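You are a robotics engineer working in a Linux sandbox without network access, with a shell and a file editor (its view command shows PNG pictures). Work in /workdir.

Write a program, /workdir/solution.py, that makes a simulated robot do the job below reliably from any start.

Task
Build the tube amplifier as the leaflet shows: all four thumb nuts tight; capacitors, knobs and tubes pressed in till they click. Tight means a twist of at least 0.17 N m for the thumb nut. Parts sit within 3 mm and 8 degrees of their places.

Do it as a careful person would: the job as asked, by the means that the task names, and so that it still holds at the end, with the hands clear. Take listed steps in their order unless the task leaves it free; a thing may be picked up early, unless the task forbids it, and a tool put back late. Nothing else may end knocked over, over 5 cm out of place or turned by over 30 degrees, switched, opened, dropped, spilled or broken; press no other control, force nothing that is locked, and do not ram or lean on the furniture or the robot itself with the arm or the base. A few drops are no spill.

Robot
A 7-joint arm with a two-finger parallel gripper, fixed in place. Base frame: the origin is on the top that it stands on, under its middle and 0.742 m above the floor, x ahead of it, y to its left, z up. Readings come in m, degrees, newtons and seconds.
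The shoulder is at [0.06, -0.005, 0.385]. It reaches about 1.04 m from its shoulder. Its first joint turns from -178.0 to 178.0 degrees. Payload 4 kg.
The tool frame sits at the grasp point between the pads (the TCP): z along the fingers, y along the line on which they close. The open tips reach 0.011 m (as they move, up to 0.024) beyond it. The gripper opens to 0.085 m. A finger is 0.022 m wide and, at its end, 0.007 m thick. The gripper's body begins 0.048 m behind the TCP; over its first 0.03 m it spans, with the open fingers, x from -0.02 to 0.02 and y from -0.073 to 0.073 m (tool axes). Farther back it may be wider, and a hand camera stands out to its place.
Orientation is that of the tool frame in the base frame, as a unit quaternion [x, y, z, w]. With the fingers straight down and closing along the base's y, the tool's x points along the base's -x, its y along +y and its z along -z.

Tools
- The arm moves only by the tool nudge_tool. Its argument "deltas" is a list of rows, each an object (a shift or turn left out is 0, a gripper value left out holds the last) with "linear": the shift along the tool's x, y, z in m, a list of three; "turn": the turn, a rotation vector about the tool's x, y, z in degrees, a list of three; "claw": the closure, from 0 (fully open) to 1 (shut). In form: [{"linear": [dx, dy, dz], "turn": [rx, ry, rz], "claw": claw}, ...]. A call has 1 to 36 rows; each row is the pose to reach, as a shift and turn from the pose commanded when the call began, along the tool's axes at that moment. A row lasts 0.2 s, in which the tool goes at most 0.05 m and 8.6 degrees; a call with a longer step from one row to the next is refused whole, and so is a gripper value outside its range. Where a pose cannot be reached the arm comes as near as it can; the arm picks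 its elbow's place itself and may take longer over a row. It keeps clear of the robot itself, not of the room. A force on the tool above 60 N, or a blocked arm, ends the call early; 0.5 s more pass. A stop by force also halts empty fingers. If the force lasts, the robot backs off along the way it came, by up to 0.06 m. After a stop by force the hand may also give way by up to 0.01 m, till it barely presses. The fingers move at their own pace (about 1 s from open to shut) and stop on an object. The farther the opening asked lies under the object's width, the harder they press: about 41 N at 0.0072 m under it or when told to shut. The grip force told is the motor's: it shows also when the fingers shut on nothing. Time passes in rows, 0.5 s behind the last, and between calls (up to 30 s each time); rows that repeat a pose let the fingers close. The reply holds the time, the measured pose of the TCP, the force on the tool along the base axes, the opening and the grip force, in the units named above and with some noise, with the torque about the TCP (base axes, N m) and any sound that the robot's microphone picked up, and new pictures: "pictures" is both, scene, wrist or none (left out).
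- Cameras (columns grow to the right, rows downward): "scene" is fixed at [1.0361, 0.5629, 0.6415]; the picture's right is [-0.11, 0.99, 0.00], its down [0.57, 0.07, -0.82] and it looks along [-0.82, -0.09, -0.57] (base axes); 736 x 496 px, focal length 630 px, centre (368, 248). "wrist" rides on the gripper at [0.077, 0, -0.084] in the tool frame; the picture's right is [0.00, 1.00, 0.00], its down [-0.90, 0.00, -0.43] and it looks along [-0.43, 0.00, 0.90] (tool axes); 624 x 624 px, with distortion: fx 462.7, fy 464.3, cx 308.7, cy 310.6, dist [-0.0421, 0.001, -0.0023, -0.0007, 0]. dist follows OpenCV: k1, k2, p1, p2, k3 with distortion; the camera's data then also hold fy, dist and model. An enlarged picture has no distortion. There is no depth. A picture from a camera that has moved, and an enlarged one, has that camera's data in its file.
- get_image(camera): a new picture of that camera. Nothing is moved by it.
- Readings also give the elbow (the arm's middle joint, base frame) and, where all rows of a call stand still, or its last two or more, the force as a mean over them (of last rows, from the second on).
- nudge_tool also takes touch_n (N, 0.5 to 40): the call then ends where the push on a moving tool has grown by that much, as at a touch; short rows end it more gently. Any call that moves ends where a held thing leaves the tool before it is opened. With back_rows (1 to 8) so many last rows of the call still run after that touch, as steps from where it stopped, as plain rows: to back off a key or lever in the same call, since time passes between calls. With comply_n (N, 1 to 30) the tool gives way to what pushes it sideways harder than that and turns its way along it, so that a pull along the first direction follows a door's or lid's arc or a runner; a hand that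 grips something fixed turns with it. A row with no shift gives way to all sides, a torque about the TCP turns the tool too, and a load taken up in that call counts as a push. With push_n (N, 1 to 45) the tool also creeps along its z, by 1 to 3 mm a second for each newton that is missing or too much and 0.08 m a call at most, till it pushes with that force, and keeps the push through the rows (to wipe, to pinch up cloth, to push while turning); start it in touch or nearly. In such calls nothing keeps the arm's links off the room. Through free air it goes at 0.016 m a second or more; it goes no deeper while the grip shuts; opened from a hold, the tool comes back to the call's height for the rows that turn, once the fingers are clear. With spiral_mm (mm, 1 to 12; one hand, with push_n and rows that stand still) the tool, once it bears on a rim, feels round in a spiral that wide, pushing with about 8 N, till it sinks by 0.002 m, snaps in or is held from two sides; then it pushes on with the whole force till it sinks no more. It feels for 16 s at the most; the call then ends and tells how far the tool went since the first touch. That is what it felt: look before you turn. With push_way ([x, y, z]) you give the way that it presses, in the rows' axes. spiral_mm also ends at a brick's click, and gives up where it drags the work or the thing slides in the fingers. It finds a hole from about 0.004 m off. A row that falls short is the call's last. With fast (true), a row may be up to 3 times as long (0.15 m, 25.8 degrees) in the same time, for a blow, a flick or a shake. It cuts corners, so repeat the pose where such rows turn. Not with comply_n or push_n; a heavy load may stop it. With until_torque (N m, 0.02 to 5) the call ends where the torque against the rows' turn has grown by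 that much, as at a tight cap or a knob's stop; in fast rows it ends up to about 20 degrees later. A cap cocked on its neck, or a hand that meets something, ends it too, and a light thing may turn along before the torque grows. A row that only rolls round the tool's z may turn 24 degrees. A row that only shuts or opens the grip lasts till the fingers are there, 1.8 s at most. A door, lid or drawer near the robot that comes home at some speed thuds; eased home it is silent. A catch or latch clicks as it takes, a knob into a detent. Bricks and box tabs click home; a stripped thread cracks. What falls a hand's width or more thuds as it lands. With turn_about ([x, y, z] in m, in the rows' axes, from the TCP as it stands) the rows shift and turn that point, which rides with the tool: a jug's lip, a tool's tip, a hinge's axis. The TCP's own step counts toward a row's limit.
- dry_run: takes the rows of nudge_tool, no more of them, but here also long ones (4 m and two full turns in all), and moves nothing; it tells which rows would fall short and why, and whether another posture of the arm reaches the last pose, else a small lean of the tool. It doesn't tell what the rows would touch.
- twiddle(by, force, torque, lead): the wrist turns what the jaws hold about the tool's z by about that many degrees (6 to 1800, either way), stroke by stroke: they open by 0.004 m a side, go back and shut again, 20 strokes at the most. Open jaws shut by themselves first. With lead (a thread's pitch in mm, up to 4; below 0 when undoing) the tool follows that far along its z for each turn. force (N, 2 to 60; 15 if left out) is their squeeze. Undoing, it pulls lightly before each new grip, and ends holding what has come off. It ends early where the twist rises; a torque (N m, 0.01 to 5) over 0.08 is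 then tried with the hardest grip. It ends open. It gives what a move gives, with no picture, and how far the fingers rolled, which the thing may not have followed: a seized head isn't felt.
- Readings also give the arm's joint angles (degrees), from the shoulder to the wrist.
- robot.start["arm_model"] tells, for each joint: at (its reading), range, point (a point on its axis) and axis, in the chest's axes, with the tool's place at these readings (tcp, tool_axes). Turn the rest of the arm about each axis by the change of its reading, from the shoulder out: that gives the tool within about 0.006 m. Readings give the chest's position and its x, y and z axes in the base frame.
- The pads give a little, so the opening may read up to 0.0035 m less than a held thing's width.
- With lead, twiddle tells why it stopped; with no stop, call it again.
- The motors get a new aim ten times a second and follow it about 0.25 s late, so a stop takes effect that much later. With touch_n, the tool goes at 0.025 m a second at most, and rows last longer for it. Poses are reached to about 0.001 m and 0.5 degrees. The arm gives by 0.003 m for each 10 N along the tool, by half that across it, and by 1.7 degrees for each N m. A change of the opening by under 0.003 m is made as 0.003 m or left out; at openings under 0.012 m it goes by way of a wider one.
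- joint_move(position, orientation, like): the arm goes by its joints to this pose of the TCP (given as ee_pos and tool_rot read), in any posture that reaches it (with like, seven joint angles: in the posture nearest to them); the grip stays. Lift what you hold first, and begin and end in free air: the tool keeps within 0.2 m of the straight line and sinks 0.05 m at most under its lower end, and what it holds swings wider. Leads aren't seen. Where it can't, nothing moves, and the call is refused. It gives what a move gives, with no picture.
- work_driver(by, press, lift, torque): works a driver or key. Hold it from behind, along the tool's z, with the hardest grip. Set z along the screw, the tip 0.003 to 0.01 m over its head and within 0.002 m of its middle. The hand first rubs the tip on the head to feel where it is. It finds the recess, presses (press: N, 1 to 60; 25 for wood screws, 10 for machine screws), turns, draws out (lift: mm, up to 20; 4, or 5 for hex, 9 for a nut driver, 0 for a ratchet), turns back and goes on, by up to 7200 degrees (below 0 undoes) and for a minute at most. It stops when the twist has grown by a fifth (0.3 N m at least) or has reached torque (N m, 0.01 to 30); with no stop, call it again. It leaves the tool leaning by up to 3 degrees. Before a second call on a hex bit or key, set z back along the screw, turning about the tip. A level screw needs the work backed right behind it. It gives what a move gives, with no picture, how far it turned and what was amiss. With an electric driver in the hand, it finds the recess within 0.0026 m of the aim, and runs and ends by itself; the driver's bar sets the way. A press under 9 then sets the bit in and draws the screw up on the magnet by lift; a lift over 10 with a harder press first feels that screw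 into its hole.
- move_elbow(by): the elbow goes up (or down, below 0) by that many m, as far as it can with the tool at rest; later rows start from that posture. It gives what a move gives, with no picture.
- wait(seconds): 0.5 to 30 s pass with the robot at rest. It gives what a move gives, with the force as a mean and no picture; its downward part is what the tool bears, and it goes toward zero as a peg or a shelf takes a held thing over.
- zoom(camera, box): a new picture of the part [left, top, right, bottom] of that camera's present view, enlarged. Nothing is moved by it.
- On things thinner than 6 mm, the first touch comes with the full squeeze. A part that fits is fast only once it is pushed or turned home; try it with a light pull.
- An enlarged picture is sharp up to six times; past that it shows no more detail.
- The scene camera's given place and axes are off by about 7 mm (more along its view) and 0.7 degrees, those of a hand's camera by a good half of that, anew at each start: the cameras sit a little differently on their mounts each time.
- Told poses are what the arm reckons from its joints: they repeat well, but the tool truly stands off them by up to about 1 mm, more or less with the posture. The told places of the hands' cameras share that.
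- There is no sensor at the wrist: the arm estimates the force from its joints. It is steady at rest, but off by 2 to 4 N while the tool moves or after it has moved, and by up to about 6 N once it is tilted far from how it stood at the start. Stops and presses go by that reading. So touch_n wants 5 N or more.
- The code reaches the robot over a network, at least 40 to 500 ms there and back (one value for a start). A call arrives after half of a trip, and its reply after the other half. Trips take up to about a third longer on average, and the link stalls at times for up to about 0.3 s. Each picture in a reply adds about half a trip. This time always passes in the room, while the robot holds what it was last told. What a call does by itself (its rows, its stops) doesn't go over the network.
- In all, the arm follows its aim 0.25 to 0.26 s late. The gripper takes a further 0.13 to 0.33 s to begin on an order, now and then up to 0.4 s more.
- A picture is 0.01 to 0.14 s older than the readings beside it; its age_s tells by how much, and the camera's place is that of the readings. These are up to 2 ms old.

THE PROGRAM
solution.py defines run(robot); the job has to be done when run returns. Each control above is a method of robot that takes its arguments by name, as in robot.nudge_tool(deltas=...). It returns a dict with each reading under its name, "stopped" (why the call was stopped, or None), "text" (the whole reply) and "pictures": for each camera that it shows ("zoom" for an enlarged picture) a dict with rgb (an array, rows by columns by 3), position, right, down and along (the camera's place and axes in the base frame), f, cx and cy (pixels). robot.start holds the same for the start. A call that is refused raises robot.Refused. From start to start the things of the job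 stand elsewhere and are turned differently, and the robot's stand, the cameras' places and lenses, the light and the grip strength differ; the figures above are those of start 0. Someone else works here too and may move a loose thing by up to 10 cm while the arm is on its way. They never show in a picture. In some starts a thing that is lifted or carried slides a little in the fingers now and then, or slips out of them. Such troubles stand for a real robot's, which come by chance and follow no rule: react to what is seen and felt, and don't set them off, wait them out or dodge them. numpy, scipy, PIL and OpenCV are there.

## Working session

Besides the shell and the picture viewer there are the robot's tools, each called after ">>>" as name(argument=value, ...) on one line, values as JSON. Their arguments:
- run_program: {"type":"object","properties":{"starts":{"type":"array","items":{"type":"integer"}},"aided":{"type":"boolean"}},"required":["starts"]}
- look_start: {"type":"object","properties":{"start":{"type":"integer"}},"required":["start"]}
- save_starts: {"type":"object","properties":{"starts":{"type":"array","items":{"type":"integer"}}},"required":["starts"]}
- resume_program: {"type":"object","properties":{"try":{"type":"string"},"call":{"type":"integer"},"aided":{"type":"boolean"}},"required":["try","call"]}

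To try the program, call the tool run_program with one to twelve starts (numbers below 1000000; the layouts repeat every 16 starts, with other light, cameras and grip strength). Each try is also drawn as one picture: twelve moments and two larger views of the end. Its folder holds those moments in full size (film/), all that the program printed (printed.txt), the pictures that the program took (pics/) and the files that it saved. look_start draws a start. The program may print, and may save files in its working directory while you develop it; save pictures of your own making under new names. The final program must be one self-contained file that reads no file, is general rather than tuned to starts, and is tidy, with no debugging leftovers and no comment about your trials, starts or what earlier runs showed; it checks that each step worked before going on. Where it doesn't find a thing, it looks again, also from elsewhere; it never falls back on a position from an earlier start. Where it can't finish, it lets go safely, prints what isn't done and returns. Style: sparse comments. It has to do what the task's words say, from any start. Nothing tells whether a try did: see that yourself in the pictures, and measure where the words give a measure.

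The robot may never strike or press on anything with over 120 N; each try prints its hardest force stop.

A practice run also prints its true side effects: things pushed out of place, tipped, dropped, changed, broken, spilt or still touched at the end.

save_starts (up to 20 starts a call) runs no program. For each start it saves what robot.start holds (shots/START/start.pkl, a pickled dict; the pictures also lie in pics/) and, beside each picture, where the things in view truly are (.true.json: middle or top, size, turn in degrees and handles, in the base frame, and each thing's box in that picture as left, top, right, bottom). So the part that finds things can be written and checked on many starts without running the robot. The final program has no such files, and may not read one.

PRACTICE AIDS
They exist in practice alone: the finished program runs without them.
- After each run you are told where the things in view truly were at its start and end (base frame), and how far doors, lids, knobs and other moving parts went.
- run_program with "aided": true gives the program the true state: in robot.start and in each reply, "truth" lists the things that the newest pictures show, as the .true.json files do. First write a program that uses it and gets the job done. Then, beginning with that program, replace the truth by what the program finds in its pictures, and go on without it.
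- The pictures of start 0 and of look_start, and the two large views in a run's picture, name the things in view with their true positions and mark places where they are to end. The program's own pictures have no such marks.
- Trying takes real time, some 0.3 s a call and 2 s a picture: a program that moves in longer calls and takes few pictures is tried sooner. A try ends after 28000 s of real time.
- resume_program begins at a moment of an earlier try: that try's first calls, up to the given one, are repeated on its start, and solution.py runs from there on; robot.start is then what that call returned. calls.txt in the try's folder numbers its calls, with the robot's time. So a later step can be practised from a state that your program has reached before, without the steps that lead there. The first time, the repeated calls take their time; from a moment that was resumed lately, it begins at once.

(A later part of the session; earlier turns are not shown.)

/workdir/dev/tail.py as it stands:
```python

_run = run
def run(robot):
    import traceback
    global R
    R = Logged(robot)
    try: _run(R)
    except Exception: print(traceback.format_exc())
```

```bash
cd /workdir; ls; ls src dev; wc -l src/*; cat dev/b.sh; cat src/00_head.py src/05_shapes.py src/10_arm.py
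```

```text
__pycache__
bak
dev
pics
runs
shots
solution.py
src
start0
dev:
a.png
b.png
b.sh
ba.py
c1.py
c2.py
e1.py
e2.py
e3.py
e4.py
e5.py
e6.py
e7.py
e8.py
env.py
fake.py
fits.pkl
hard.py
ik.py
kin0.py
lib0.py
logger.py
m0.png
m1.png
m1.py
m2.png
m3.png
mont.py
o1.py
plantest.py
t.py
t2.py
t3.py
tab.py
tail.py
tri.py
util.py
v1.py

src:
00_head.py
05_shapes.py
10_arm.py
17_things.py
20_vision.py
25_finding.py
27_parts.py
30_bench.py
33_spot.py
40_planning.py
45_survey.py
   79 src/00_head.py
  152 src/05_shapes.py
  164 src/10_arm.py
   50 src/17_things.py
  141 src/20_vision.py
   77 src/25_finding.py
   80 src/27_parts.py
  161 src/30_bench.py
   90 src/33_spot.py
  130 src/40_planning.py
  135 src/45_survey.py
 1259 total
#!/bin/bash
# dev build: b.sh [experiment.py]
cd /workdir; cat src/*.py dev/logger.py $1 dev/tail.py > solution.py; python3 -m py_compile solution.py && python3 -m pyflakes solution.py 2>/dev/null | grep -v "redefinition\|imported but" ; n=$(ls -d runs/* | tail -1 | cut -c6-8); mkdir -p bak; cp solution.py bak/sol_after_$n.py
"""Builds the tube amplifier. Lengths are in mm, angles in degrees, poses are 4x4 matrices."""
import collections
import contextlib
import copy
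import itertools

import cv2
import numpy as np
from scipy import ndimage
from scipy.spatial.transform import Rotation

X, Y, Z = np.eye(3)
DOWN = np.diag([-1.0, 1.0, -1.0])


class Trouble(Exception):
    """A step did not work out and may be tried again."""


def unit(v):
    v = np.asarray(v, float)
    return v / np.maximum(np.linalg.norm(v, axis=-1, keepdims=True), 1e-12)


def norm(v):
    return np.linalg.norm(v, axis=-1)


def wrap(angle):
    return (angle + 180) % 360 - 180


def rot(vector):
    """The matrix of a rotation vector."""
    angle = np.radians(norm(vector))[..., None, None]
    K = np.cross(np.eye(3), unit(vector)[..., None, :])
    return np.eye(3) + np.sin(angle) * K + (1 - np.cos(angle)) * (K @ K)


def rotvec(matrix):
    return Rotation.from_matrix(matrix).as_rotvec(degrees=True)


def heading(v):
    return np.degrees(np.arctan2(v[..., 1], v[..., 0]))


def angle_between(a, b):
    return np.degrees(np.arccos(np.clip(np.sum(unit(a) * unit(b), axis=-1), -1, 1)))


def swing(a, b):
    """The shortest turn that takes direction a to b, as a rotation vector."""
    axis = np.cross(a, b) + 1e-10 * np.cross(a, [0.6, 0.64, 0.48])
    return unit(axis) * angle_between(a, b)[..., None]


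def pose(position=(0, 0, 0), rotation=np.eye(3)):
    T = np.zeros(np.broadcast_shapes(np.shape(position)[:-1], np.shape(rotation)[:-2]) + (4, 4))
    T[..., :3, 3], T[..., :3, :3], T[..., 3, 3] = position, rotation, 1
    return T


def turned(vector):
    return pose(rotation=rot(vector))


def inverse(T):
    return np.linalg.inv(T)


def apply(T, points):
    return np.asarray(points, float) @ T[:3, :3].T + T[:3, 3]


def shifted(T, by):
    return pose(by) @ T


# ---------------------------------------------------------------- shapes

class Solid:
    """A box, or a cylinder along z, by its middle's pose and its half sizes."""

    def __init__(self, T, half, is_round=False):
        self.T, self.half, self.is_round = T, np.array(half, float), is_round

    def distance(self, points):
        local = np.abs((points - self.T[:3, 3]) @ self.T[:3, :3])
        if self.is_round:
            out = np.stack([np.hypot(local[..., 0], local[..., 1]), local[..., 2]], -1) - self.half[1:]
        else:
            out = local - self.half
        return norm(np.maximum(out, 0)) + np.minimum(out.max(-1), 0)

    def corners(self, grow=0.0):
        return apply(self.T, np.array(list(itertools.product((-1, 1), repeat=3))) * (self.half + grow))

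    def skin(self, step=12.0):
        """Points all over the solid."""
        local = np.array(list(itertools.product(*(np.linspace(-1, 1, 2 * int(h / step + 1) + 1) for h in self.half))))
        local = local[np.abs(local).max(1) > 0.99]
        if self.is_round:
            local[:, :2] /= np.maximum(norm(local[:, :2]), 1)[:, None]
        return apply(self.T, local * self.half)


def block(x, y, length, width, low, high):
    return Solid(pose([x, y, (low + high) / 2]), [length / 2, width / 2, (high - low) / 2])


def post(x, y, radius, low, high):
    return Solid(pose([x, y, (low + high) / 2]), [radius, radius, (high - low) / 2], True)


def placed(solids, T):
    return [Solid(T @ solid.T, solid.half, solid.is_round) for solid in solids]


def hidden(points, eye, solids):
    """Which of the points the solids hide from the eye."""
    steps = np.concatenate([np.geomspace(1, 60, 32), np.arange(70, 330, 12)])
    ray = eye - points
    way = (eye - ray)[:, None] + unit(ray)[:, None] * np.minimum(steps, norm(ray)[:, None])[..., None]
    covered = np.zeros(len(way), bool)
    for solid in solids:
        near = solid.distance(way[:, 20::4]).min(-1) < 26
        covered[near] |= solid.distance(way[near]).min(-1) < -0.35
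    return covered


def clearance(poses, spheres, solids, enough=20.0):
    """How far a body of spheres stays from the solids at each pose, up to enough."""
    centres = poses[:, None, :3, 3] + spheres[:, :3] @ np.swapaxes(poses[:, :3, :3], 1, 2)
    cells = np.unique(np.floor(spheres[:, :3] / 60 + [0.5, 0, 0.5]), axis=0, return_inverse=True)[1].ravel()
    groups = [np.flatnonzero(cells == cell) for cell in range(cells.max() + 1)]
    middles = np.stack([centres[:, group].mean(1) for group in groups], 1)
    sizes = [(norm(spheres[group, :3] - spheres[group, :3].mean(0)) + spheres[group, 3]).max() for group in groups]
    least = np.full(len(poses), float(enough))
    for solid in solids:
        near = solid.distance(middles) - sizes < least[:, None]
        for k in np.flatnonzero(near.any(0)):
            gaps = solid.distance(centres[np.ix_(near[:, k], groups[k])]) - spheres[groups[k], 3]
            least[near[:, k]] = np.minimum(least[near[:, k]], gaps.min(-1))
    return least


def rim(x, y, radius, z, outward=1, count=None):
    """A level circle as points, tangents and the normals of the wall that it bounds."""
    turn = np.linspace(0, 2 * np.pi, count or int(12 + 3 * radius), endpoint=False)
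    out = np.stack([np.cos(turn), np.sin(turn), 0 * turn], -1)
    return [x, y, z] + radius * out, np.cross(Z, out), outward * out


def border(x, y, length, width, z, step=4.0):
    """The same for a level rectangle, without its corners."""
    sides = []
    for out, half, span in ((X, length, width), (-X, length, width), (Y, width, length), (-Y, width, length)):
        along = np.cross(Z, out)
        points = [x, y, z] + out * half / 2 + np.arange(4 - span / 2, span / 2 - 3, step)[:, None] * along
        sides.append((points, 0 * points + along, 0 * points + out))
    return tuple(np.concatenate(column) for column in zip(*sides))


class Shape:
    """What a thing fills and the edges that it shows. It is held by the last of its solids.

    tops bound a face that looks up, bottoms one that looks down; brinks count only where their wall is
    turned away from the eye; rods show their two flanks.
    """

    def __init__(self, name, solids, tops=(), bottoms=(), brinks=(), rods=(), opaque=None):
        self.name, self.handle = name, solids[-1]
        self.solids, self.tops, self.bottoms, self.brinks, self.rods = solids, tops, bottoms, brinks, rods
        self.opaque = solids if opaque is None else opaque
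        self.skin = np.concatenate([solid.skin() for solid in solids])

    def outline(self, eye):
        found = []
        for edges, face in ((self.tops, 1), (self.bottoms, -1), (self.brinks, 0)):
            for points, tangents, walls in edges:
                wall_seen = np.sum(unit(eye - points) * walls, axis=-1)
                keep = (wall_seen > 0) | (face * (eye[2] - points[:, 2]) > 0) if face else wall_seen < 0.03
                found.append((points[keep], tangents[keep]))
        for rod in self.rods:
            toward = (eye - rod.T[:3, 3]) * [1, 1, 0]
            near = rod.half[0] / max(norm(toward), 1e-6)
            length = 2 * rod.half[2] * norm(toward) / norm(eye - rod.T[:3, 3])
            if near < 1 and length > 1.5:
                line = rod.T[:3, 3] + np.linspace(-0.9, 0.9, int(length) + 4)[:, None] * rod.half[2] * Z
                for side in (-1, 1):
                    out = near * unit(toward) + side * np.sqrt(1 - near ** 2) * np.cross(Z, unit(toward))
                    found.append((line + rod.half[0] * out, 0 * line + Z))
        return tuple(np.concatenate(column) for column in zip(*found))


class Round(Shape):
    """A turned part by its profile of (radius, z, sharp) from the foot up. Its colour shows best at z = core."""

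    def __init__(self, name, profile, solids, core=0.0):
        super().__init__(name, solids, opaque=[])
        self.profile, self.core = np.array(profile, float), core
        self.radius, self.half = self.profile[:, :2].max(0)

    def depth(self, axis):
        """How far below its middle the part reaches with its axis in that direction."""
        return np.max(self.profile[:, 0] * norm(axis[..., None, :2]) - self.profile[:, 1] * axis[..., 2:], axis=-1)

    def outline(self, eye, step=1.0):
        radii, heights, sharp = self.profile.T
        toward, span = np.radians(heading(eye)), max(norm(eye[:2]), 1e-6)
        normals = unit(np.diff(self.profile[:, :2], axis=0))[:, ::-1] * [1, -1]
        bias = normals[:, 1] * (eye[2] - heights[1:]) - normals[:, 0] * radii[1:]
        found = []
        for k in range(1, len(radii) - 1):
            points, tangents, out = rim(0, 0, radii[k], heights[k], count=int(6.3 * radii[k] / step) + 4)
            below, above = normals[k - 1:k + 1, :1] * (out @ eye) + bias[k - 1:k + 1, None] > 0
            keep = below | above if sharp[k] else below ^ above
            found.append((points[keep], tangents[keep]))
        for k in np.flatnonzero(np.abs(bias) < np.abs(normals[:, 0]) * span):
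            for turn in toward + np.array([-1, 1]) * np.arccos(-bias[k] / (normals[k, 0] * span)):
                a, b = np.c_[np.outer(radii[k:k + 2], [np.cos(turn), np.sin(turn)]), heights[k:k + 2]]
                count = round(norm(np.cross(b - a, unit(eye))) / step)
                points = a + (np.arange(count)[:, None] + 0.5) * (b - a) / max(count, 1)
                found.append((points, 0 * points + unit(b - a)))
        points, tangents = (np.concatenate(column) for column in zip(*found))
        way = points[:, None] + unit(eye - points)[:, None] * np.array([1, 2, 4, 7, 12, 20, 32])[:, None]
        keep = np.all(norm(way[..., :2]) > np.interp(way[..., 2], heights, radii) - 0.3, axis=1)
        return points[keep], tangents[keep]


# ---------------------------------------------------------------- the arm

LENS = pose([77.3, 0.7, -84.0], rot(-25.47 * Y) @ rot(90 * Z))
OPEN = 85.3
JOINT_SPAN = np.array([[-70, -20, -75, 10, -125, -113, -166], [99, 116, 75, 144, 125, 113, 166]])


def tip_reach(gap):
    """How far the finger tips stand beyond the TCP at this opening."""
    return np.sqrt(57.5 ** 2 - (gap / 2 - 5.7) ** 2) - 33.2


def hand_spheres(gap):
    """The hand as spheres (x, y, z, radius) in the tool frame."""
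    half, tip = gap / 2, tip_reach(gap)
    found = [(x, half + y, tip - z, 0) for x in np.linspace(-11, 11, 5) for y in (0, 7.5)
             for z in (0, 4, 9, 15, 22, 30)]
    links = [((-4, 4), (half + 10, tip - 9.5), (half + 10, tip - 36), 3.5, 5),
             ((-7, 0, 7), (half + 8, tip - 44), (half + 25.5, tip - 51), 7, 3),
             ((-13, 0, 13), (half + 7.5, tip - 44), (13, -77), 6.5, 6),
             ((-6, 6), (half + 25.5, tip - 51), (56 + half / 6, -63 - half / 1.8), 8, 6),
             ((0,), (0, -70), (24, -78), 22, 2),
             ((0,), (0, -125), (0, -150), 42, 2),
             ((0,), (0, -190), (0, -310), 48, 4),
             ((80,), (0, -98), (0, -98), 21, 1),
             ((52,), (0, -114), (0, -114), 12, 1),
             ((-41,), (0, -94), (20, -94), 16, 2),
             ((-41,), (0, -110), (20, -110), 16, 2),
             ((57,), (0, -151), (28, -151), 23, 2)]
    for xs, first, last, radius, count in links:
        found += [(x, y, z, radius) for x in xs for y, z in np.linspace(first, last, count)]
    return np.unique(np.concatenate([found, np.multiply(found, [1, -1, 1, 1])]), axis=0)


def hand_blinds(gap):
    """The parts of the hand that stand in its camera's view, in the tool frame."""
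    half, tip = gap / 2, tip_reach(gap)
    found = [block(0, 0, 44, 90, -95, -54)]
    for side in (-1, 1):
        found += [block(0, side * (half + 3.75), 22, 7.5, tip - 38, tip),
                  block(0, side * (half + 7), 16, 14, tip - 38, tip - 5),
                  block(0, side * (half + 17), 39, 34, -90, tip - 37)]
    return found


def pad_edges(gap):
    """Points and tangents of the pads' edges that the hand's camera sees, in the tool frame."""
    lines = [((11, 1.55, -4), (11, 1.55, -35), 16), ((11, 6.65, -4), (11, 6.65, -35), 16),
             ((11, 2.3, -37), (11, 6, -37), 6), ((-11, 0.05, -4), (-11, 0.05, -35), 16), ((-8, 0.25, 0), (8, 0.25, 0), 10)]
    points = np.concatenate([np.linspace(*line) for line in lines]) + [0, gap / 2, tip_reach(gap)]
    tangents = np.concatenate([[unit(np.subtract(b, a))] * count for a, b, count in lines])
    return tuple(np.concatenate([one, one * [1, -1, 1]]) for one in (points, tangents))


def strain(q):
    """How awkward joint angles are; 100 or more where they are not to be used."""
    outside = np.any((q < JOINT_SPAN[0]) | (q > JOINT_SPAN[1]), axis=-1)
    return (100 * outside + (q[..., 2] / 60) ** 2 + (q[..., 4] / 60) ** 2 + (q[..., 6] / 130) ** 4
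            + (np.maximum(26 - q[..., 3], 0) / 10) ** 2 + (np.maximum(q[..., 3] - 136, 0) / 6) ** 2)


class Arm:
    def __init__(self, robot):
        self.robot = robot
        model, chest = robot.start["arm_model"], 1000 * np.array(robot.start["chest position"])
        self.pivots, self.axes, self.zero = 1000 * np.array(model["point"]) + chest, unit(model["axis"]), model["at"]
        self.tool = pose(1000 * np.array(model["tcp"]) + chest, np.transpose(model["tool_axes"]))
        self.shoulder = np.r_[self.pivots[0, :2], self.pivots[1, 2]]
        self.upper, self.fore, self.hand = norm(np.diff([*self.pivots[1::2], self.tool[:3, 3]], axis=0))
        self.read(robot.start)
        self.aim = self.pose

    def read(self, reply):
        self.reply = reply
        self.pose = pose(1000 * np.array(reply["ee_pos"]), Rotation.from_quat(reply["tool_rot"]).as_matrix())
        self.joints = np.array(reply["joint angles"])
        self.force = np.array(reply["ft_force"])
        self.gap = min(1000 * reply["finger_gap"], OPEN)
        return reply

    def links(self, q):
        """The tool's pose and the joints' pivots and axes at these joint angles."""
        turns = pose(self.pivots) @ turned(self.axes * (q - self.zero)[:, None]) @ pose(-self.pivots)
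        frames = np.array(list(itertools.accumulate(turns, np.matmul)))
        pivots, axes = (np.einsum("nij,nj->ni", frames[:, :3, :3], v) for v in (self.pivots, self.axes))
        return frames[-1] @ self.tool, pivots + frames[:, :3, 3], axes

    def track(self, q, poses):
        """The joint angles that the arm will take as it follows the poses from q."""
        found = []
        for goal in poses:
            for _ in range(2):
                T, pivots, axes = self.links(q)
                J = np.r_[np.cross(axes, T[:3, 3] - pivots).T / 1000, axes.T]
                miss = np.r_[np.degrees((goal - T)[:3, 3] / 1000), rotvec(goal[:3, :3] @ T[:3, :3].T)]
                q = q + J.T @ np.linalg.solve(J @ J.T + 1e-5 * np.eye(6), miss)
            found.append(q)
        return np.array(found)

    def posture(self, poses):
        """The least awkward joint angles for these poses."""
        R = poses[..., None, :3, :3]
        wrist = poses[..., None, :3, 3] - self.hand * R[..., 2] - self.shoulder
        q1 = np.minimum(heading(wrist) + np.arange(-36, 37, 12), JOINT_SPAN[1, 0] - 6)
        ahead = np.sum(wrist * rot(q1[..., None] * Z)[..., 0], axis=-1)
        near = (norm(wrist) ** 2 + self.upper ** 2 - self.fore ** 2) / (2 * self.upper * np.hypot(ahead, wrist[..., 2]))
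        q2 = np.degrees(np.arctan2(ahead, wrist[..., 2]) - np.arccos(np.clip(near, -1, 1)))
        upper = rot(q1[..., None] * Z) @ rot(q2[..., None] * Y)
        fore = np.sum(upper * wrist[..., None], axis=-2) - self.upper * Z
        q3, q4 = -heading(fore), np.where(near < 1, angle_between(fore, Z), 0)
        M = np.swapaxes(upper @ rot(-q3[..., None] * Z) @ rot(q4[..., None] * Y), -1, -2) @ R * [-1, -1, 1]
        side = np.where(M[..., 0, 2:] < 0, -1, 1)
        q5, q6 = -heading(side * M[..., 2]), side[..., 0] * angle_between(M[..., 2], Z)
        q = np.stack([q1, q2, q3, q4, q5, q6, -heading(side * M[..., 2, :] * [-1, 1, 1])], -1)
        return np.take_along_axis(q, strain(q).argmin(-1)[..., None, None], -2)[..., 0, :]

    def twist(self, T):
        """A pose as bearing of the wrist, lean of the tool and its roll from 'camera outward'."""
        bearing = heading(T[..., :3, 3] - self.hand * T[..., :3, 2] - self.shoulder)
        lean = swing(-Z, T[..., :3, 2])
        return bearing, lean, wrap(heading((rot(-lean) @ T[..., :3, :3])[..., 0]) - bearing)

    def line(self, start, goal, step=40.0, turn=8.0):
        """Poses on the straight way to goal that roll the way round which the last joint allows."""
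        (b0, lean0, roll0), (b1, lean1, roll1) = self.twist(start), self.twist(goal)
        spin = wrap(b1 - b0) + roll1 - roll0
        if abs(wrap(spin)) < 20:
            spin = wrap(spin)
        shift = goal[:3, 3] - start[:3, 3]
        level = rot(-lean0) @ start[:3, :3]
        for count in itertools.count(max(1, int(np.ceil(max(norm(shift) / step, abs(spin) / turn))))):
            s = np.arange(count + 1)[:, None] / count
            R = rot(lean0 + s * (lean1 - lean0)) @ rot(s * spin * Z) @ level
            if norm(rotvec(np.swapaxes(R[:-1], 1, 2) @ R[1:])).max() <= turn + 0.1:
                return pose(start[:3, 3] + s * shift, R)[1:]

    def rows(self, poses, gaps=()):
        rows = [{"linear": (T[:3, 3] / 1000).tolist(), "turn": rotvec(T[:3, :3]).tolist()}
                for T in inverse(self.aim) @ np.array(poses)]
        for row, gap in zip(rows, gaps):
            if gap is not None:
                row["claw"] = float(np.clip(1 - gap / OPEN, 0, 1))
        return rows

    def follow(self, poses, gap=None, **options):
        """Runs through the poses, with one opening or one for each; returns why the arm stopped early, or None."""
        gaps = gap if isinstance(gap, list) else [gap] * len(poses)
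        for first in range(0, len(poses), 36):
            part = poses[first:first + 36]
            reply = self.read(self.robot.nudge_tool(deltas=self.rows(part, gaps[first:]), **options))
            stopped = reply["stopped"] or ("out of reach" if "out of reach" in reply["text"] else None)
            self.aim = self.pose if stopped or "push_n" in options or "comply_n" in options else part[-1]
            if stopped:
                return stopped
        return None

    def by_joints(self, goal, like):
        self.read(self.robot.joint_move(position=(goal[:3, 3] / 1000).tolist(),
                                        orientation=Rotation.from_matrix(goal[:3, :3]).as_quat().tolist(),
                                        like=like.tolist()))
        self.aim = self.pose if self.reply["stopped"] else goal
        return self.reply["stopped"]
```

```bash
cd /workdir; cat src/17_things.py src/20_vision.py src/25_finding.py
```

```text
# ---------------------------------------------------------------- the things

STUDS = [(-88, 46), (88, 46), (88, -46), (-88, -46)]
SOCKETS = [(55, 16), (-55, 16)]
RINGS = [(21, 43), (-21, 43)]
SHAFTS = [(45, -36), (0, -36), (-45, -36)]
PEGS = [(x, -75) for x in (-335, -285, -235, -185)]
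HOLES = [(185, 115), (255, 115)]
TABLE_TOP = -9.0

STAND = [block(15, 45, 210, 340, 67, 101), post(-45, 160, 38, 100, 900), post(0, 0, 118, -10, 70),
         post(60, 0, 50, 100, 440)]
TABLE = block(0, -50, 1800, 1400, -60, TABLE_TOP)
MAT = Shape("mat", [block(0, 0, 840, 320, -40, 0)], tops=[border(0, 0, 840, 320, 0, 8)])
LEAFLET = Solid(pose([0, 166, TABLE_TOP], rot(-31 * X)) @ pose([0, 5, 152]), [211, 5, 155])
HOLDER = block(220, 115, 120, 40, -5, 13)
PILLAR = block(-530, 230, 160, 160, -10, 2000)
FITTINGS = [LEAFLET, block(0, 270, 424, 200, -20, -7), block(0, 320, 360, 70, -9, 190),
            PILLAR, HOLDER,
            *[post(x, y, 2.5, 0, 12) for x, y in PEGS]]

PLINTH = Shape("plinth", [block(0, 0, 240, 150, 0, 24), *[post(x, y, 3, 24, 74) for x, y in STUDS]],
               brinks=[border(0, 0, 239.4, 149.4, 23)], rods=[post(x, y, 3, 63, 73) for x, y in STUDS])
BOARD = Shape("circuit board",
              [block(0, 0, 200, 115, 0, 2),
               *[post(x, y, 14.5, 2, 36) for x, y in SOCKETS], *[post(x, y, 11.8, 2, 7.2) for x, y in RINGS],
               *[block(x, y, 16, 16, 2, 19) for x, y in SHAFTS], *[post(x, y, 4, 19, 46) for x, y in SHAFTS],
               block(0, 2.5, 26, 30, 2, 25)],
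              tops=[*[rim(x, y, r, 36) for x, y in SOCKETS for r in (14.5, 10)],
                    *[rim(x, y, r, 7.2) for x, y in RINGS for r in (11.85, 9.4)]],
              brinks=[border(0, 0, 200, 115, 2), *[rim(x, y, 3.75, 2, -1) for x, y in STUDS]])
PLATE = Shape("cover plate", [block(0, 0, 200, 115, 0, 2), block(0, 16, 44, 44, 2, 37)],
              brinks=[border(0, 0, 200, 115, 2), *[rim(x, y, r, 2, -1) for r, spots in
                                                   ((3.7, STUDS), (6, SHAFTS), (16, SOCKETS)) for x, y in spots]])

SPACER = Round("spacer", [(0, -14, 0), (3.6, -14, 1), (6.5, -14, 1), (6.5, 14, 1), (3.6, 14, 1), (0, 14, 0)],
               [post(0, 0, 6.5, -14, 14)])
CAPACITOR = Round("capacitor", [(0, -11, 0), (8, -11, 0), (9, -10, 0), (9, 9.8, 0), (8.2, 10.8, 0), (0, 11, 0)],
                  [post(0, 0, 9, -11, 11)])
NUT = Round("thumb nut", [(0, -6, 0), (3.3, -6, 1), (11.4, -6, 0), (12.1, -5, 0), (12.1, 5, 0), (11.4, 6, 1),
                          (3.3, 6, 1), (0, 6, 0)], [post(0, 0, 12.3, -6, 6)])
KNOB = Round("knob", [(0, -8.5, 0), (10.4, -8.5, 1), (11.3, -7.5, 0), (11.3, 7.5, 0), (10.5, 8.5, 1), (0, 8.5, 0)],
             [post(0, 0, 11.4, -8.5, 8.5)])
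TUBE = Round("tube", [(0, -35, 0), (9, -34, 0), (9, -25.2, 0), (14, -25.2, 1), (14, -10.9, 1), (12.5, -10.7, 0),
                      (12.5, 24, 0), (10.8, 29.6, 0), (6.3, 33.9, 0), (0, 35.4, 0)],
             [post(0, 0, 9.5, -35, -25), post(0, 0, 14, -25, -11), post(0, 0, 11, 25, 35), post(0, 0, 12.5, -11, 25)],
             core=-18)
COUNTS = {CAPACITOR: 2, NUT: 4, KNOB: 3, TUBE: 2, SPACER: 4}


# ---------------------------------------------------------------- seeing

class View:
    """One picture. mount corrects the place and the lens that its camera is told to have."""

    def __init__(self, picture, mount):
        self.rgb = np.asarray(picture["rgb"], np.uint8)
        self.focal = np.array([picture["f"], picture.get("fy", picture["f"])], float)
        self.centre = np.array([picture["cx"], picture["cy"]]) - 0.5
        axes = Rotation.from_matrix(np.array([picture[key] for key in ("right", "down", "along")]).T)
        self.told = pose(1000 * np.array(picture["position"]), axes.as_matrix())
        self.clear = np.ones(self.rgb.shape[:2], np.uint8)
        self.blurred = {}
        self.remount(mount)

    def remount(self, mount):
        self.pose = self.told @ mount
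        self.eye, self.back = self.pose[:3, 3], inverse(self.pose)

    def pixels(self, local):
        return local[..., :2] / np.maximum(local[..., 2:], 1) * self.focal + self.centre

    def project(self, points):
        return self.pixels(apply(self.back, points))

    def on_plane(self, pixels, height):
        flat = (np.asarray(pixels, float) - self.centre) / self.focal
        ray = flat @ self.pose[:3, :2].T + self.pose[:3, 2]
        return self.eye + ray * (height - self.eye[2]) / ray[..., 2:]

    def scale(self, point):
        """Pixels per mm at that point."""
        return self.focal[0] / max((point - self.eye) @ self.pose[:3, 2], 1)

    def soft(self, sigma):
        if sigma not in self.blurred:
            self.blurred[sigma] = cv2.GaussianBlur(self.rgb.astype(np.float32), (0, 0), sigma)
        return self.blurred[sigma]

    def shows(self, pixels):
        return sample(self.clear, pixels, cv2.INTER_NEAREST, cv2.BORDER_CONSTANT) > 0

    def cover(self, corners):
        """Marks what lies behind a convex body as not seen."""
        corners = corners[(corners - self.eye) @ self.pose[:3, 2] > 0]
        if len(corners):
            hull = cv2.convexHull(np.clip(self.project(corners), -3e4, 3e4).astype(np.int32))
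            cv2.fillConvexPoly(self.clear, hull, 0)

    def without(self, solids):
        view = copy.copy(self)
        view.clear = self.clear.copy()
        for solid in solids:
            view.cover(solid.skin(solid.half[0] / 2))
        view.clear = cv2.erode(view.clear, np.ones((5, 5)))
        return view


def sample(image, pixels, how=cv2.INTER_LINEAR, border=cv2.BORDER_REPLICATE):
    flat = np.asarray(pixels, np.float32).reshape(-1, 2)
    padded = np.zeros((len(flat) // 256 + 1, 256, 2), np.float32)
    padded.reshape(-1, 2)[:len(flat)] = np.clip(flat, -3e4, 3e4)
    values = cv2.remap(image, padded, None, how, borderMode=border)
    return values.reshape(-1, *image.shape[2:])[:len(flat)].reshape(np.shape(pixels)[:-1] + image.shape[2:])


def edge_offsets(view, pixels, normals, reach):
    """How far along each normal the clearest edge within reach lies, in pixels, and its contrast."""
    sigma = 0.7 if reach < 12 else 1.5
    steps = np.linspace(-1.2, 1.2, 49) * reach
    along = normals[:, ::-1] * [1, -1]
    spots = pixels[:, None] + steps[:, None] * normals[:, None]
    profile = sum(sample(view.soft(sigma), spots + k * sigma * along[:, None]) for k in (-2, 0, 2)) / 3
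    step = steps[1] - steps[0]
    slope = norm(ndimage.gaussian_filter1d(profile, max(0.6 / step, 0.7), axis=1, order=1, mode="nearest")) / step
    inner = slope[:, 1:-1]
    peaks = np.where((inner >= slope[:, :-2]) & (inner > slope[:, 2:]), inner, 0)
    best = np.argmax(np.sqrt(peaks) * np.exp(-0.7 * (steps[1:-1] / reach) ** 2), axis=1)
    rows = np.arange(len(best))
    before, top, after = slope[rows, best], slope[rows, best + 1], slope[rows, best + 2]
    between = np.clip(0.5 * (before - after) / np.minimum(before - 2 * top + after, -1e-6), -0.5, 0.5)
    return steps[best + 1] + between * step, peaks[rows, best]


def seen_outline(view, shape, T, others=()):
    """The points of the shape's outline, with their tangents, that the view shows if it stands at T."""
    points, tangents = shape.outline(apply(inverse(T), view.eye))
    world = apply(T, points)
    keep = view.shows(view.project(world))
    keep[keep] = ~hidden(world[keep], view.eye, placed(shape.opaque, T) + list(others))
    return points[keep], tangents[keep]


def fit_edges(sights, spread, reaches):
    """Finds the numbers x that lay outlines on the pictures' edges.

    A sight is (view, points, tangents, locate), where locate(x) takes the points to the camera's frame.
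    spread is how far x may be from zero, reaches how far to look for an edge (mm) in each round.
    Returns x and the share of the points that lie on an edge.
    """
    spread = np.maximum(spread, 1e-4)
    x = np.zeros(len(spread))
    sights = [sight for sight in sights if len(sight[1])]
    if not sights:
        return x, 0.0
    for reach in reaches:
        slopes, misses, contrasts, widths = [], [], [], []
        for view, points, tangents, locate in sights:
            local = apply(locate(x), points)
            pixels = view.pixels(local)
            normals = unit(view.pixels(apply(locate(x), points + 0.1 * tangents)) - pixels)[:, ::-1] * [1, -1]
            width = max(reach * view.focal[0] / np.median(local[:, 2]), 2.0)
            miss, contrast = edge_offsets(view, pixels, normals, width)
            moved = [view.pixels(apply(locate(x + 0.01 * e), points)) for e in np.eye(len(x))]
            slopes.append(np.sum((moved - pixels) * normals, axis=-1).T / 0.01)
            misses.append(miss)
            contrasts.append(contrast)
            widths.append(np.full(len(miss), width))
        J, miss, contrast, width = map(np.concatenate, (slopes, misses, contrasts, widths))
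        trust = contrast ** 2 / (contrast ** 2 + 9) / (0.5 * width) ** 2
        change = 0 * x
        for tight in (1, 0.6, 0.4, 0.25, 0.2, 0.2):
            weight = trust / (1 + ((miss - J @ change) / (tight * width)) ** 2) ** 2
            change = np.linalg.solve(J.T * weight @ J + np.diag(spread ** -2), J.T @ (weight * miss) - x / spread ** 2)
        x = x + change
    return x, np.mean((np.abs(miss - J @ change) < 0.4 * width) & (contrast > 1.5))


def nudged(T, x, axes=np.eye(3)):
    """T shifted by x[:3] and turned about its own origin by x[3:], both along the given axes."""
    return pose(T[:3, 3] + axes @ x[:3], rot(axes @ x[3:6]) @ T[:3, :3])


def fit_pose(views, shape, T, spread, reaches, others=(), axes=np.eye(3)):
    """Refines the pose of a shape; returns it with the share of its outline that was found."""
    sights = [(view, *seen_outline(view, shape, T, others),
               lambda x, back=view.back: back @ nudged(T, x, axes)) for view in views]
    x, share = fit_edges(sights, spread, reaches)
    return nudged(T, x, axes), share


# ---------------------------------------------------------------- finding

def tones(rgb):
    """Redness, blueness and lightness, as logarithms."""
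    red, green, blue = np.moveaxis(np.log(np.asarray(rgb, np.float32) + 8), -1, 0)
    return red - green, blue - green, (red + green + blue) / 3


def blue_sheet(view):
    """The larger blue patches, each filled out to its convex hull."""
    red, blue, _ = tones(view.soft(1.5))
    mask = ((red < -0.2) & (blue - red > 0.15)) * view.clear
    filled = np.zeros(mask.shape, np.float32)
    for contour in cv2.findContours(cv2.morphologyEx(mask, cv2.MORPH_OPEN, np.ones((3, 3))),
                                    cv2.RETR_EXTERNAL, cv2.CHAIN_APPROX_SIMPLE)[0]:
        if cv2.contourArea(contour) > 400:
            cv2.fillConvexPoly(filled, cv2.convexHull(contour), 1)
    return filled


class Palette:
    """Judges colours against those of the mat and the table, so that the light does not matter."""

    def __init__(self, views, mat):
        colours = []
        for points in (grid(400, 150, 10), grid(400, 60, 10) + [0, -240, TABLE_TOP]):
            spots = [view.project(apply(mat, points)) for view in views]
            seen = [sample(view.rgb, pixels[view.shows(pixels)]) for view, pixels in zip(views, spots)]
            colours.append(np.transpose(tones(np.concatenate(seen))))
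        coolness = colours[0] @ [-1, 1, 0]
        self.mat, self.table = np.median(colours[0][coolness > 0.15], axis=0), np.median(colours[1], axis=0)

    def likeness(self, shape, rgb):
        """How well colours suit that thing, from 0 to 1."""
        red, blue, light = tones(rgb)
        (mat_red, mat_blue, mat_light), (wood_red, wood_blue, wood_light) = self.mat, self.table
        cool = (blue - red - wood_blue + wood_red) / (mat_blue - mat_red - wood_blue + wood_red)
        margins = {
            BOARD: lambda: (mat_blue - blue - 0.25, mat_red - red + 0.15),
            PLINTH: lambda: (0.2 - cool, red - wood_red - 0.03, wood_light - light - 0.35),
            PLATE: lambda: (cool - 0.17, 0.8 - cool, red - mat_red - 0.12, wood_red - red + 0.05),
            CAPACITOR: lambda: (blue - mat_blue - 0.27, cool - 1.25),
            SPACER: lambda: (wood_blue - blue - 0.45, 0.5 * (wood_blue - blue) - red + wood_red),
            NUT: lambda: (mat_light - light - 0.55, cool + 0.4, 1.15 - cool),
            KNOB: lambda: (2 * (cool - 0.13), 0.75 - cool, light - mat_light - 0.25),
            TUBE: lambda: (red - wood_red + 0.08, wood_light - light - 0.7, red - wood_red + 0.2 * (blue - wood_blue) + 0.05),
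        }[shape]()
        return np.clip(0.5 + 5 * np.min(margins, axis=0), 0, 1).astype(np.float32)


def grid(half_x, half_y, step):
    x, y = np.meshgrid(*(np.arange(-(half // step), half // step + 1) * step for half in (half_x, half_y)))
    return np.stack([x, y, 0 * x], -1)


def find_rectangle(views, test, size, frame, half):
    """The level rectangle near the frame that is best filled by test(view): its pose and the share filled."""
    step = size[1] / 45
    points = apply(frame, grid(half, half, step))
    seen = np.array([view.shows(view.project(points)) for view in views])
    votes = np.array([sample(test(view), view.project(points)) for view in views])
    mask = (votes * seen).sum(0) > 0.55 * seen.sum(0)
    layers = np.dstack([mask, ~mask & seen.any(0)]).astype(np.float32)
    middle = len(mask) // 2
    inner = np.round(np.array(size) / step / 2 - 0.5).astype(int) * 2 + 1
    found = []
    for angle in range(-90, 90, 2):
        level = cv2.warpAffine(layers, cv2.getRotationMatrix2D((middle, middle), angle, 1), mask.shape)
        inside, whole = (cv2.boxFilter(level, -1, tuple(box.tolist()), normalize=False, borderType=cv2.BORDER_CONSTANT)
                         for box in (inner, inner + 10))
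        score = inside @ [1, -1] + (whole - inside) @ [-1, 0.3]
        row, column = np.unravel_index(score.argmax(), score.shape)
        found.append((score.max(), angle, column - middle, row - middle, inside[row, column, 0] / inner.prod()))
    _, angle, x, y, share = max(found)
    return frame @ turned(angle * Z) @ pose([x * step, y * step, 0]), share
```

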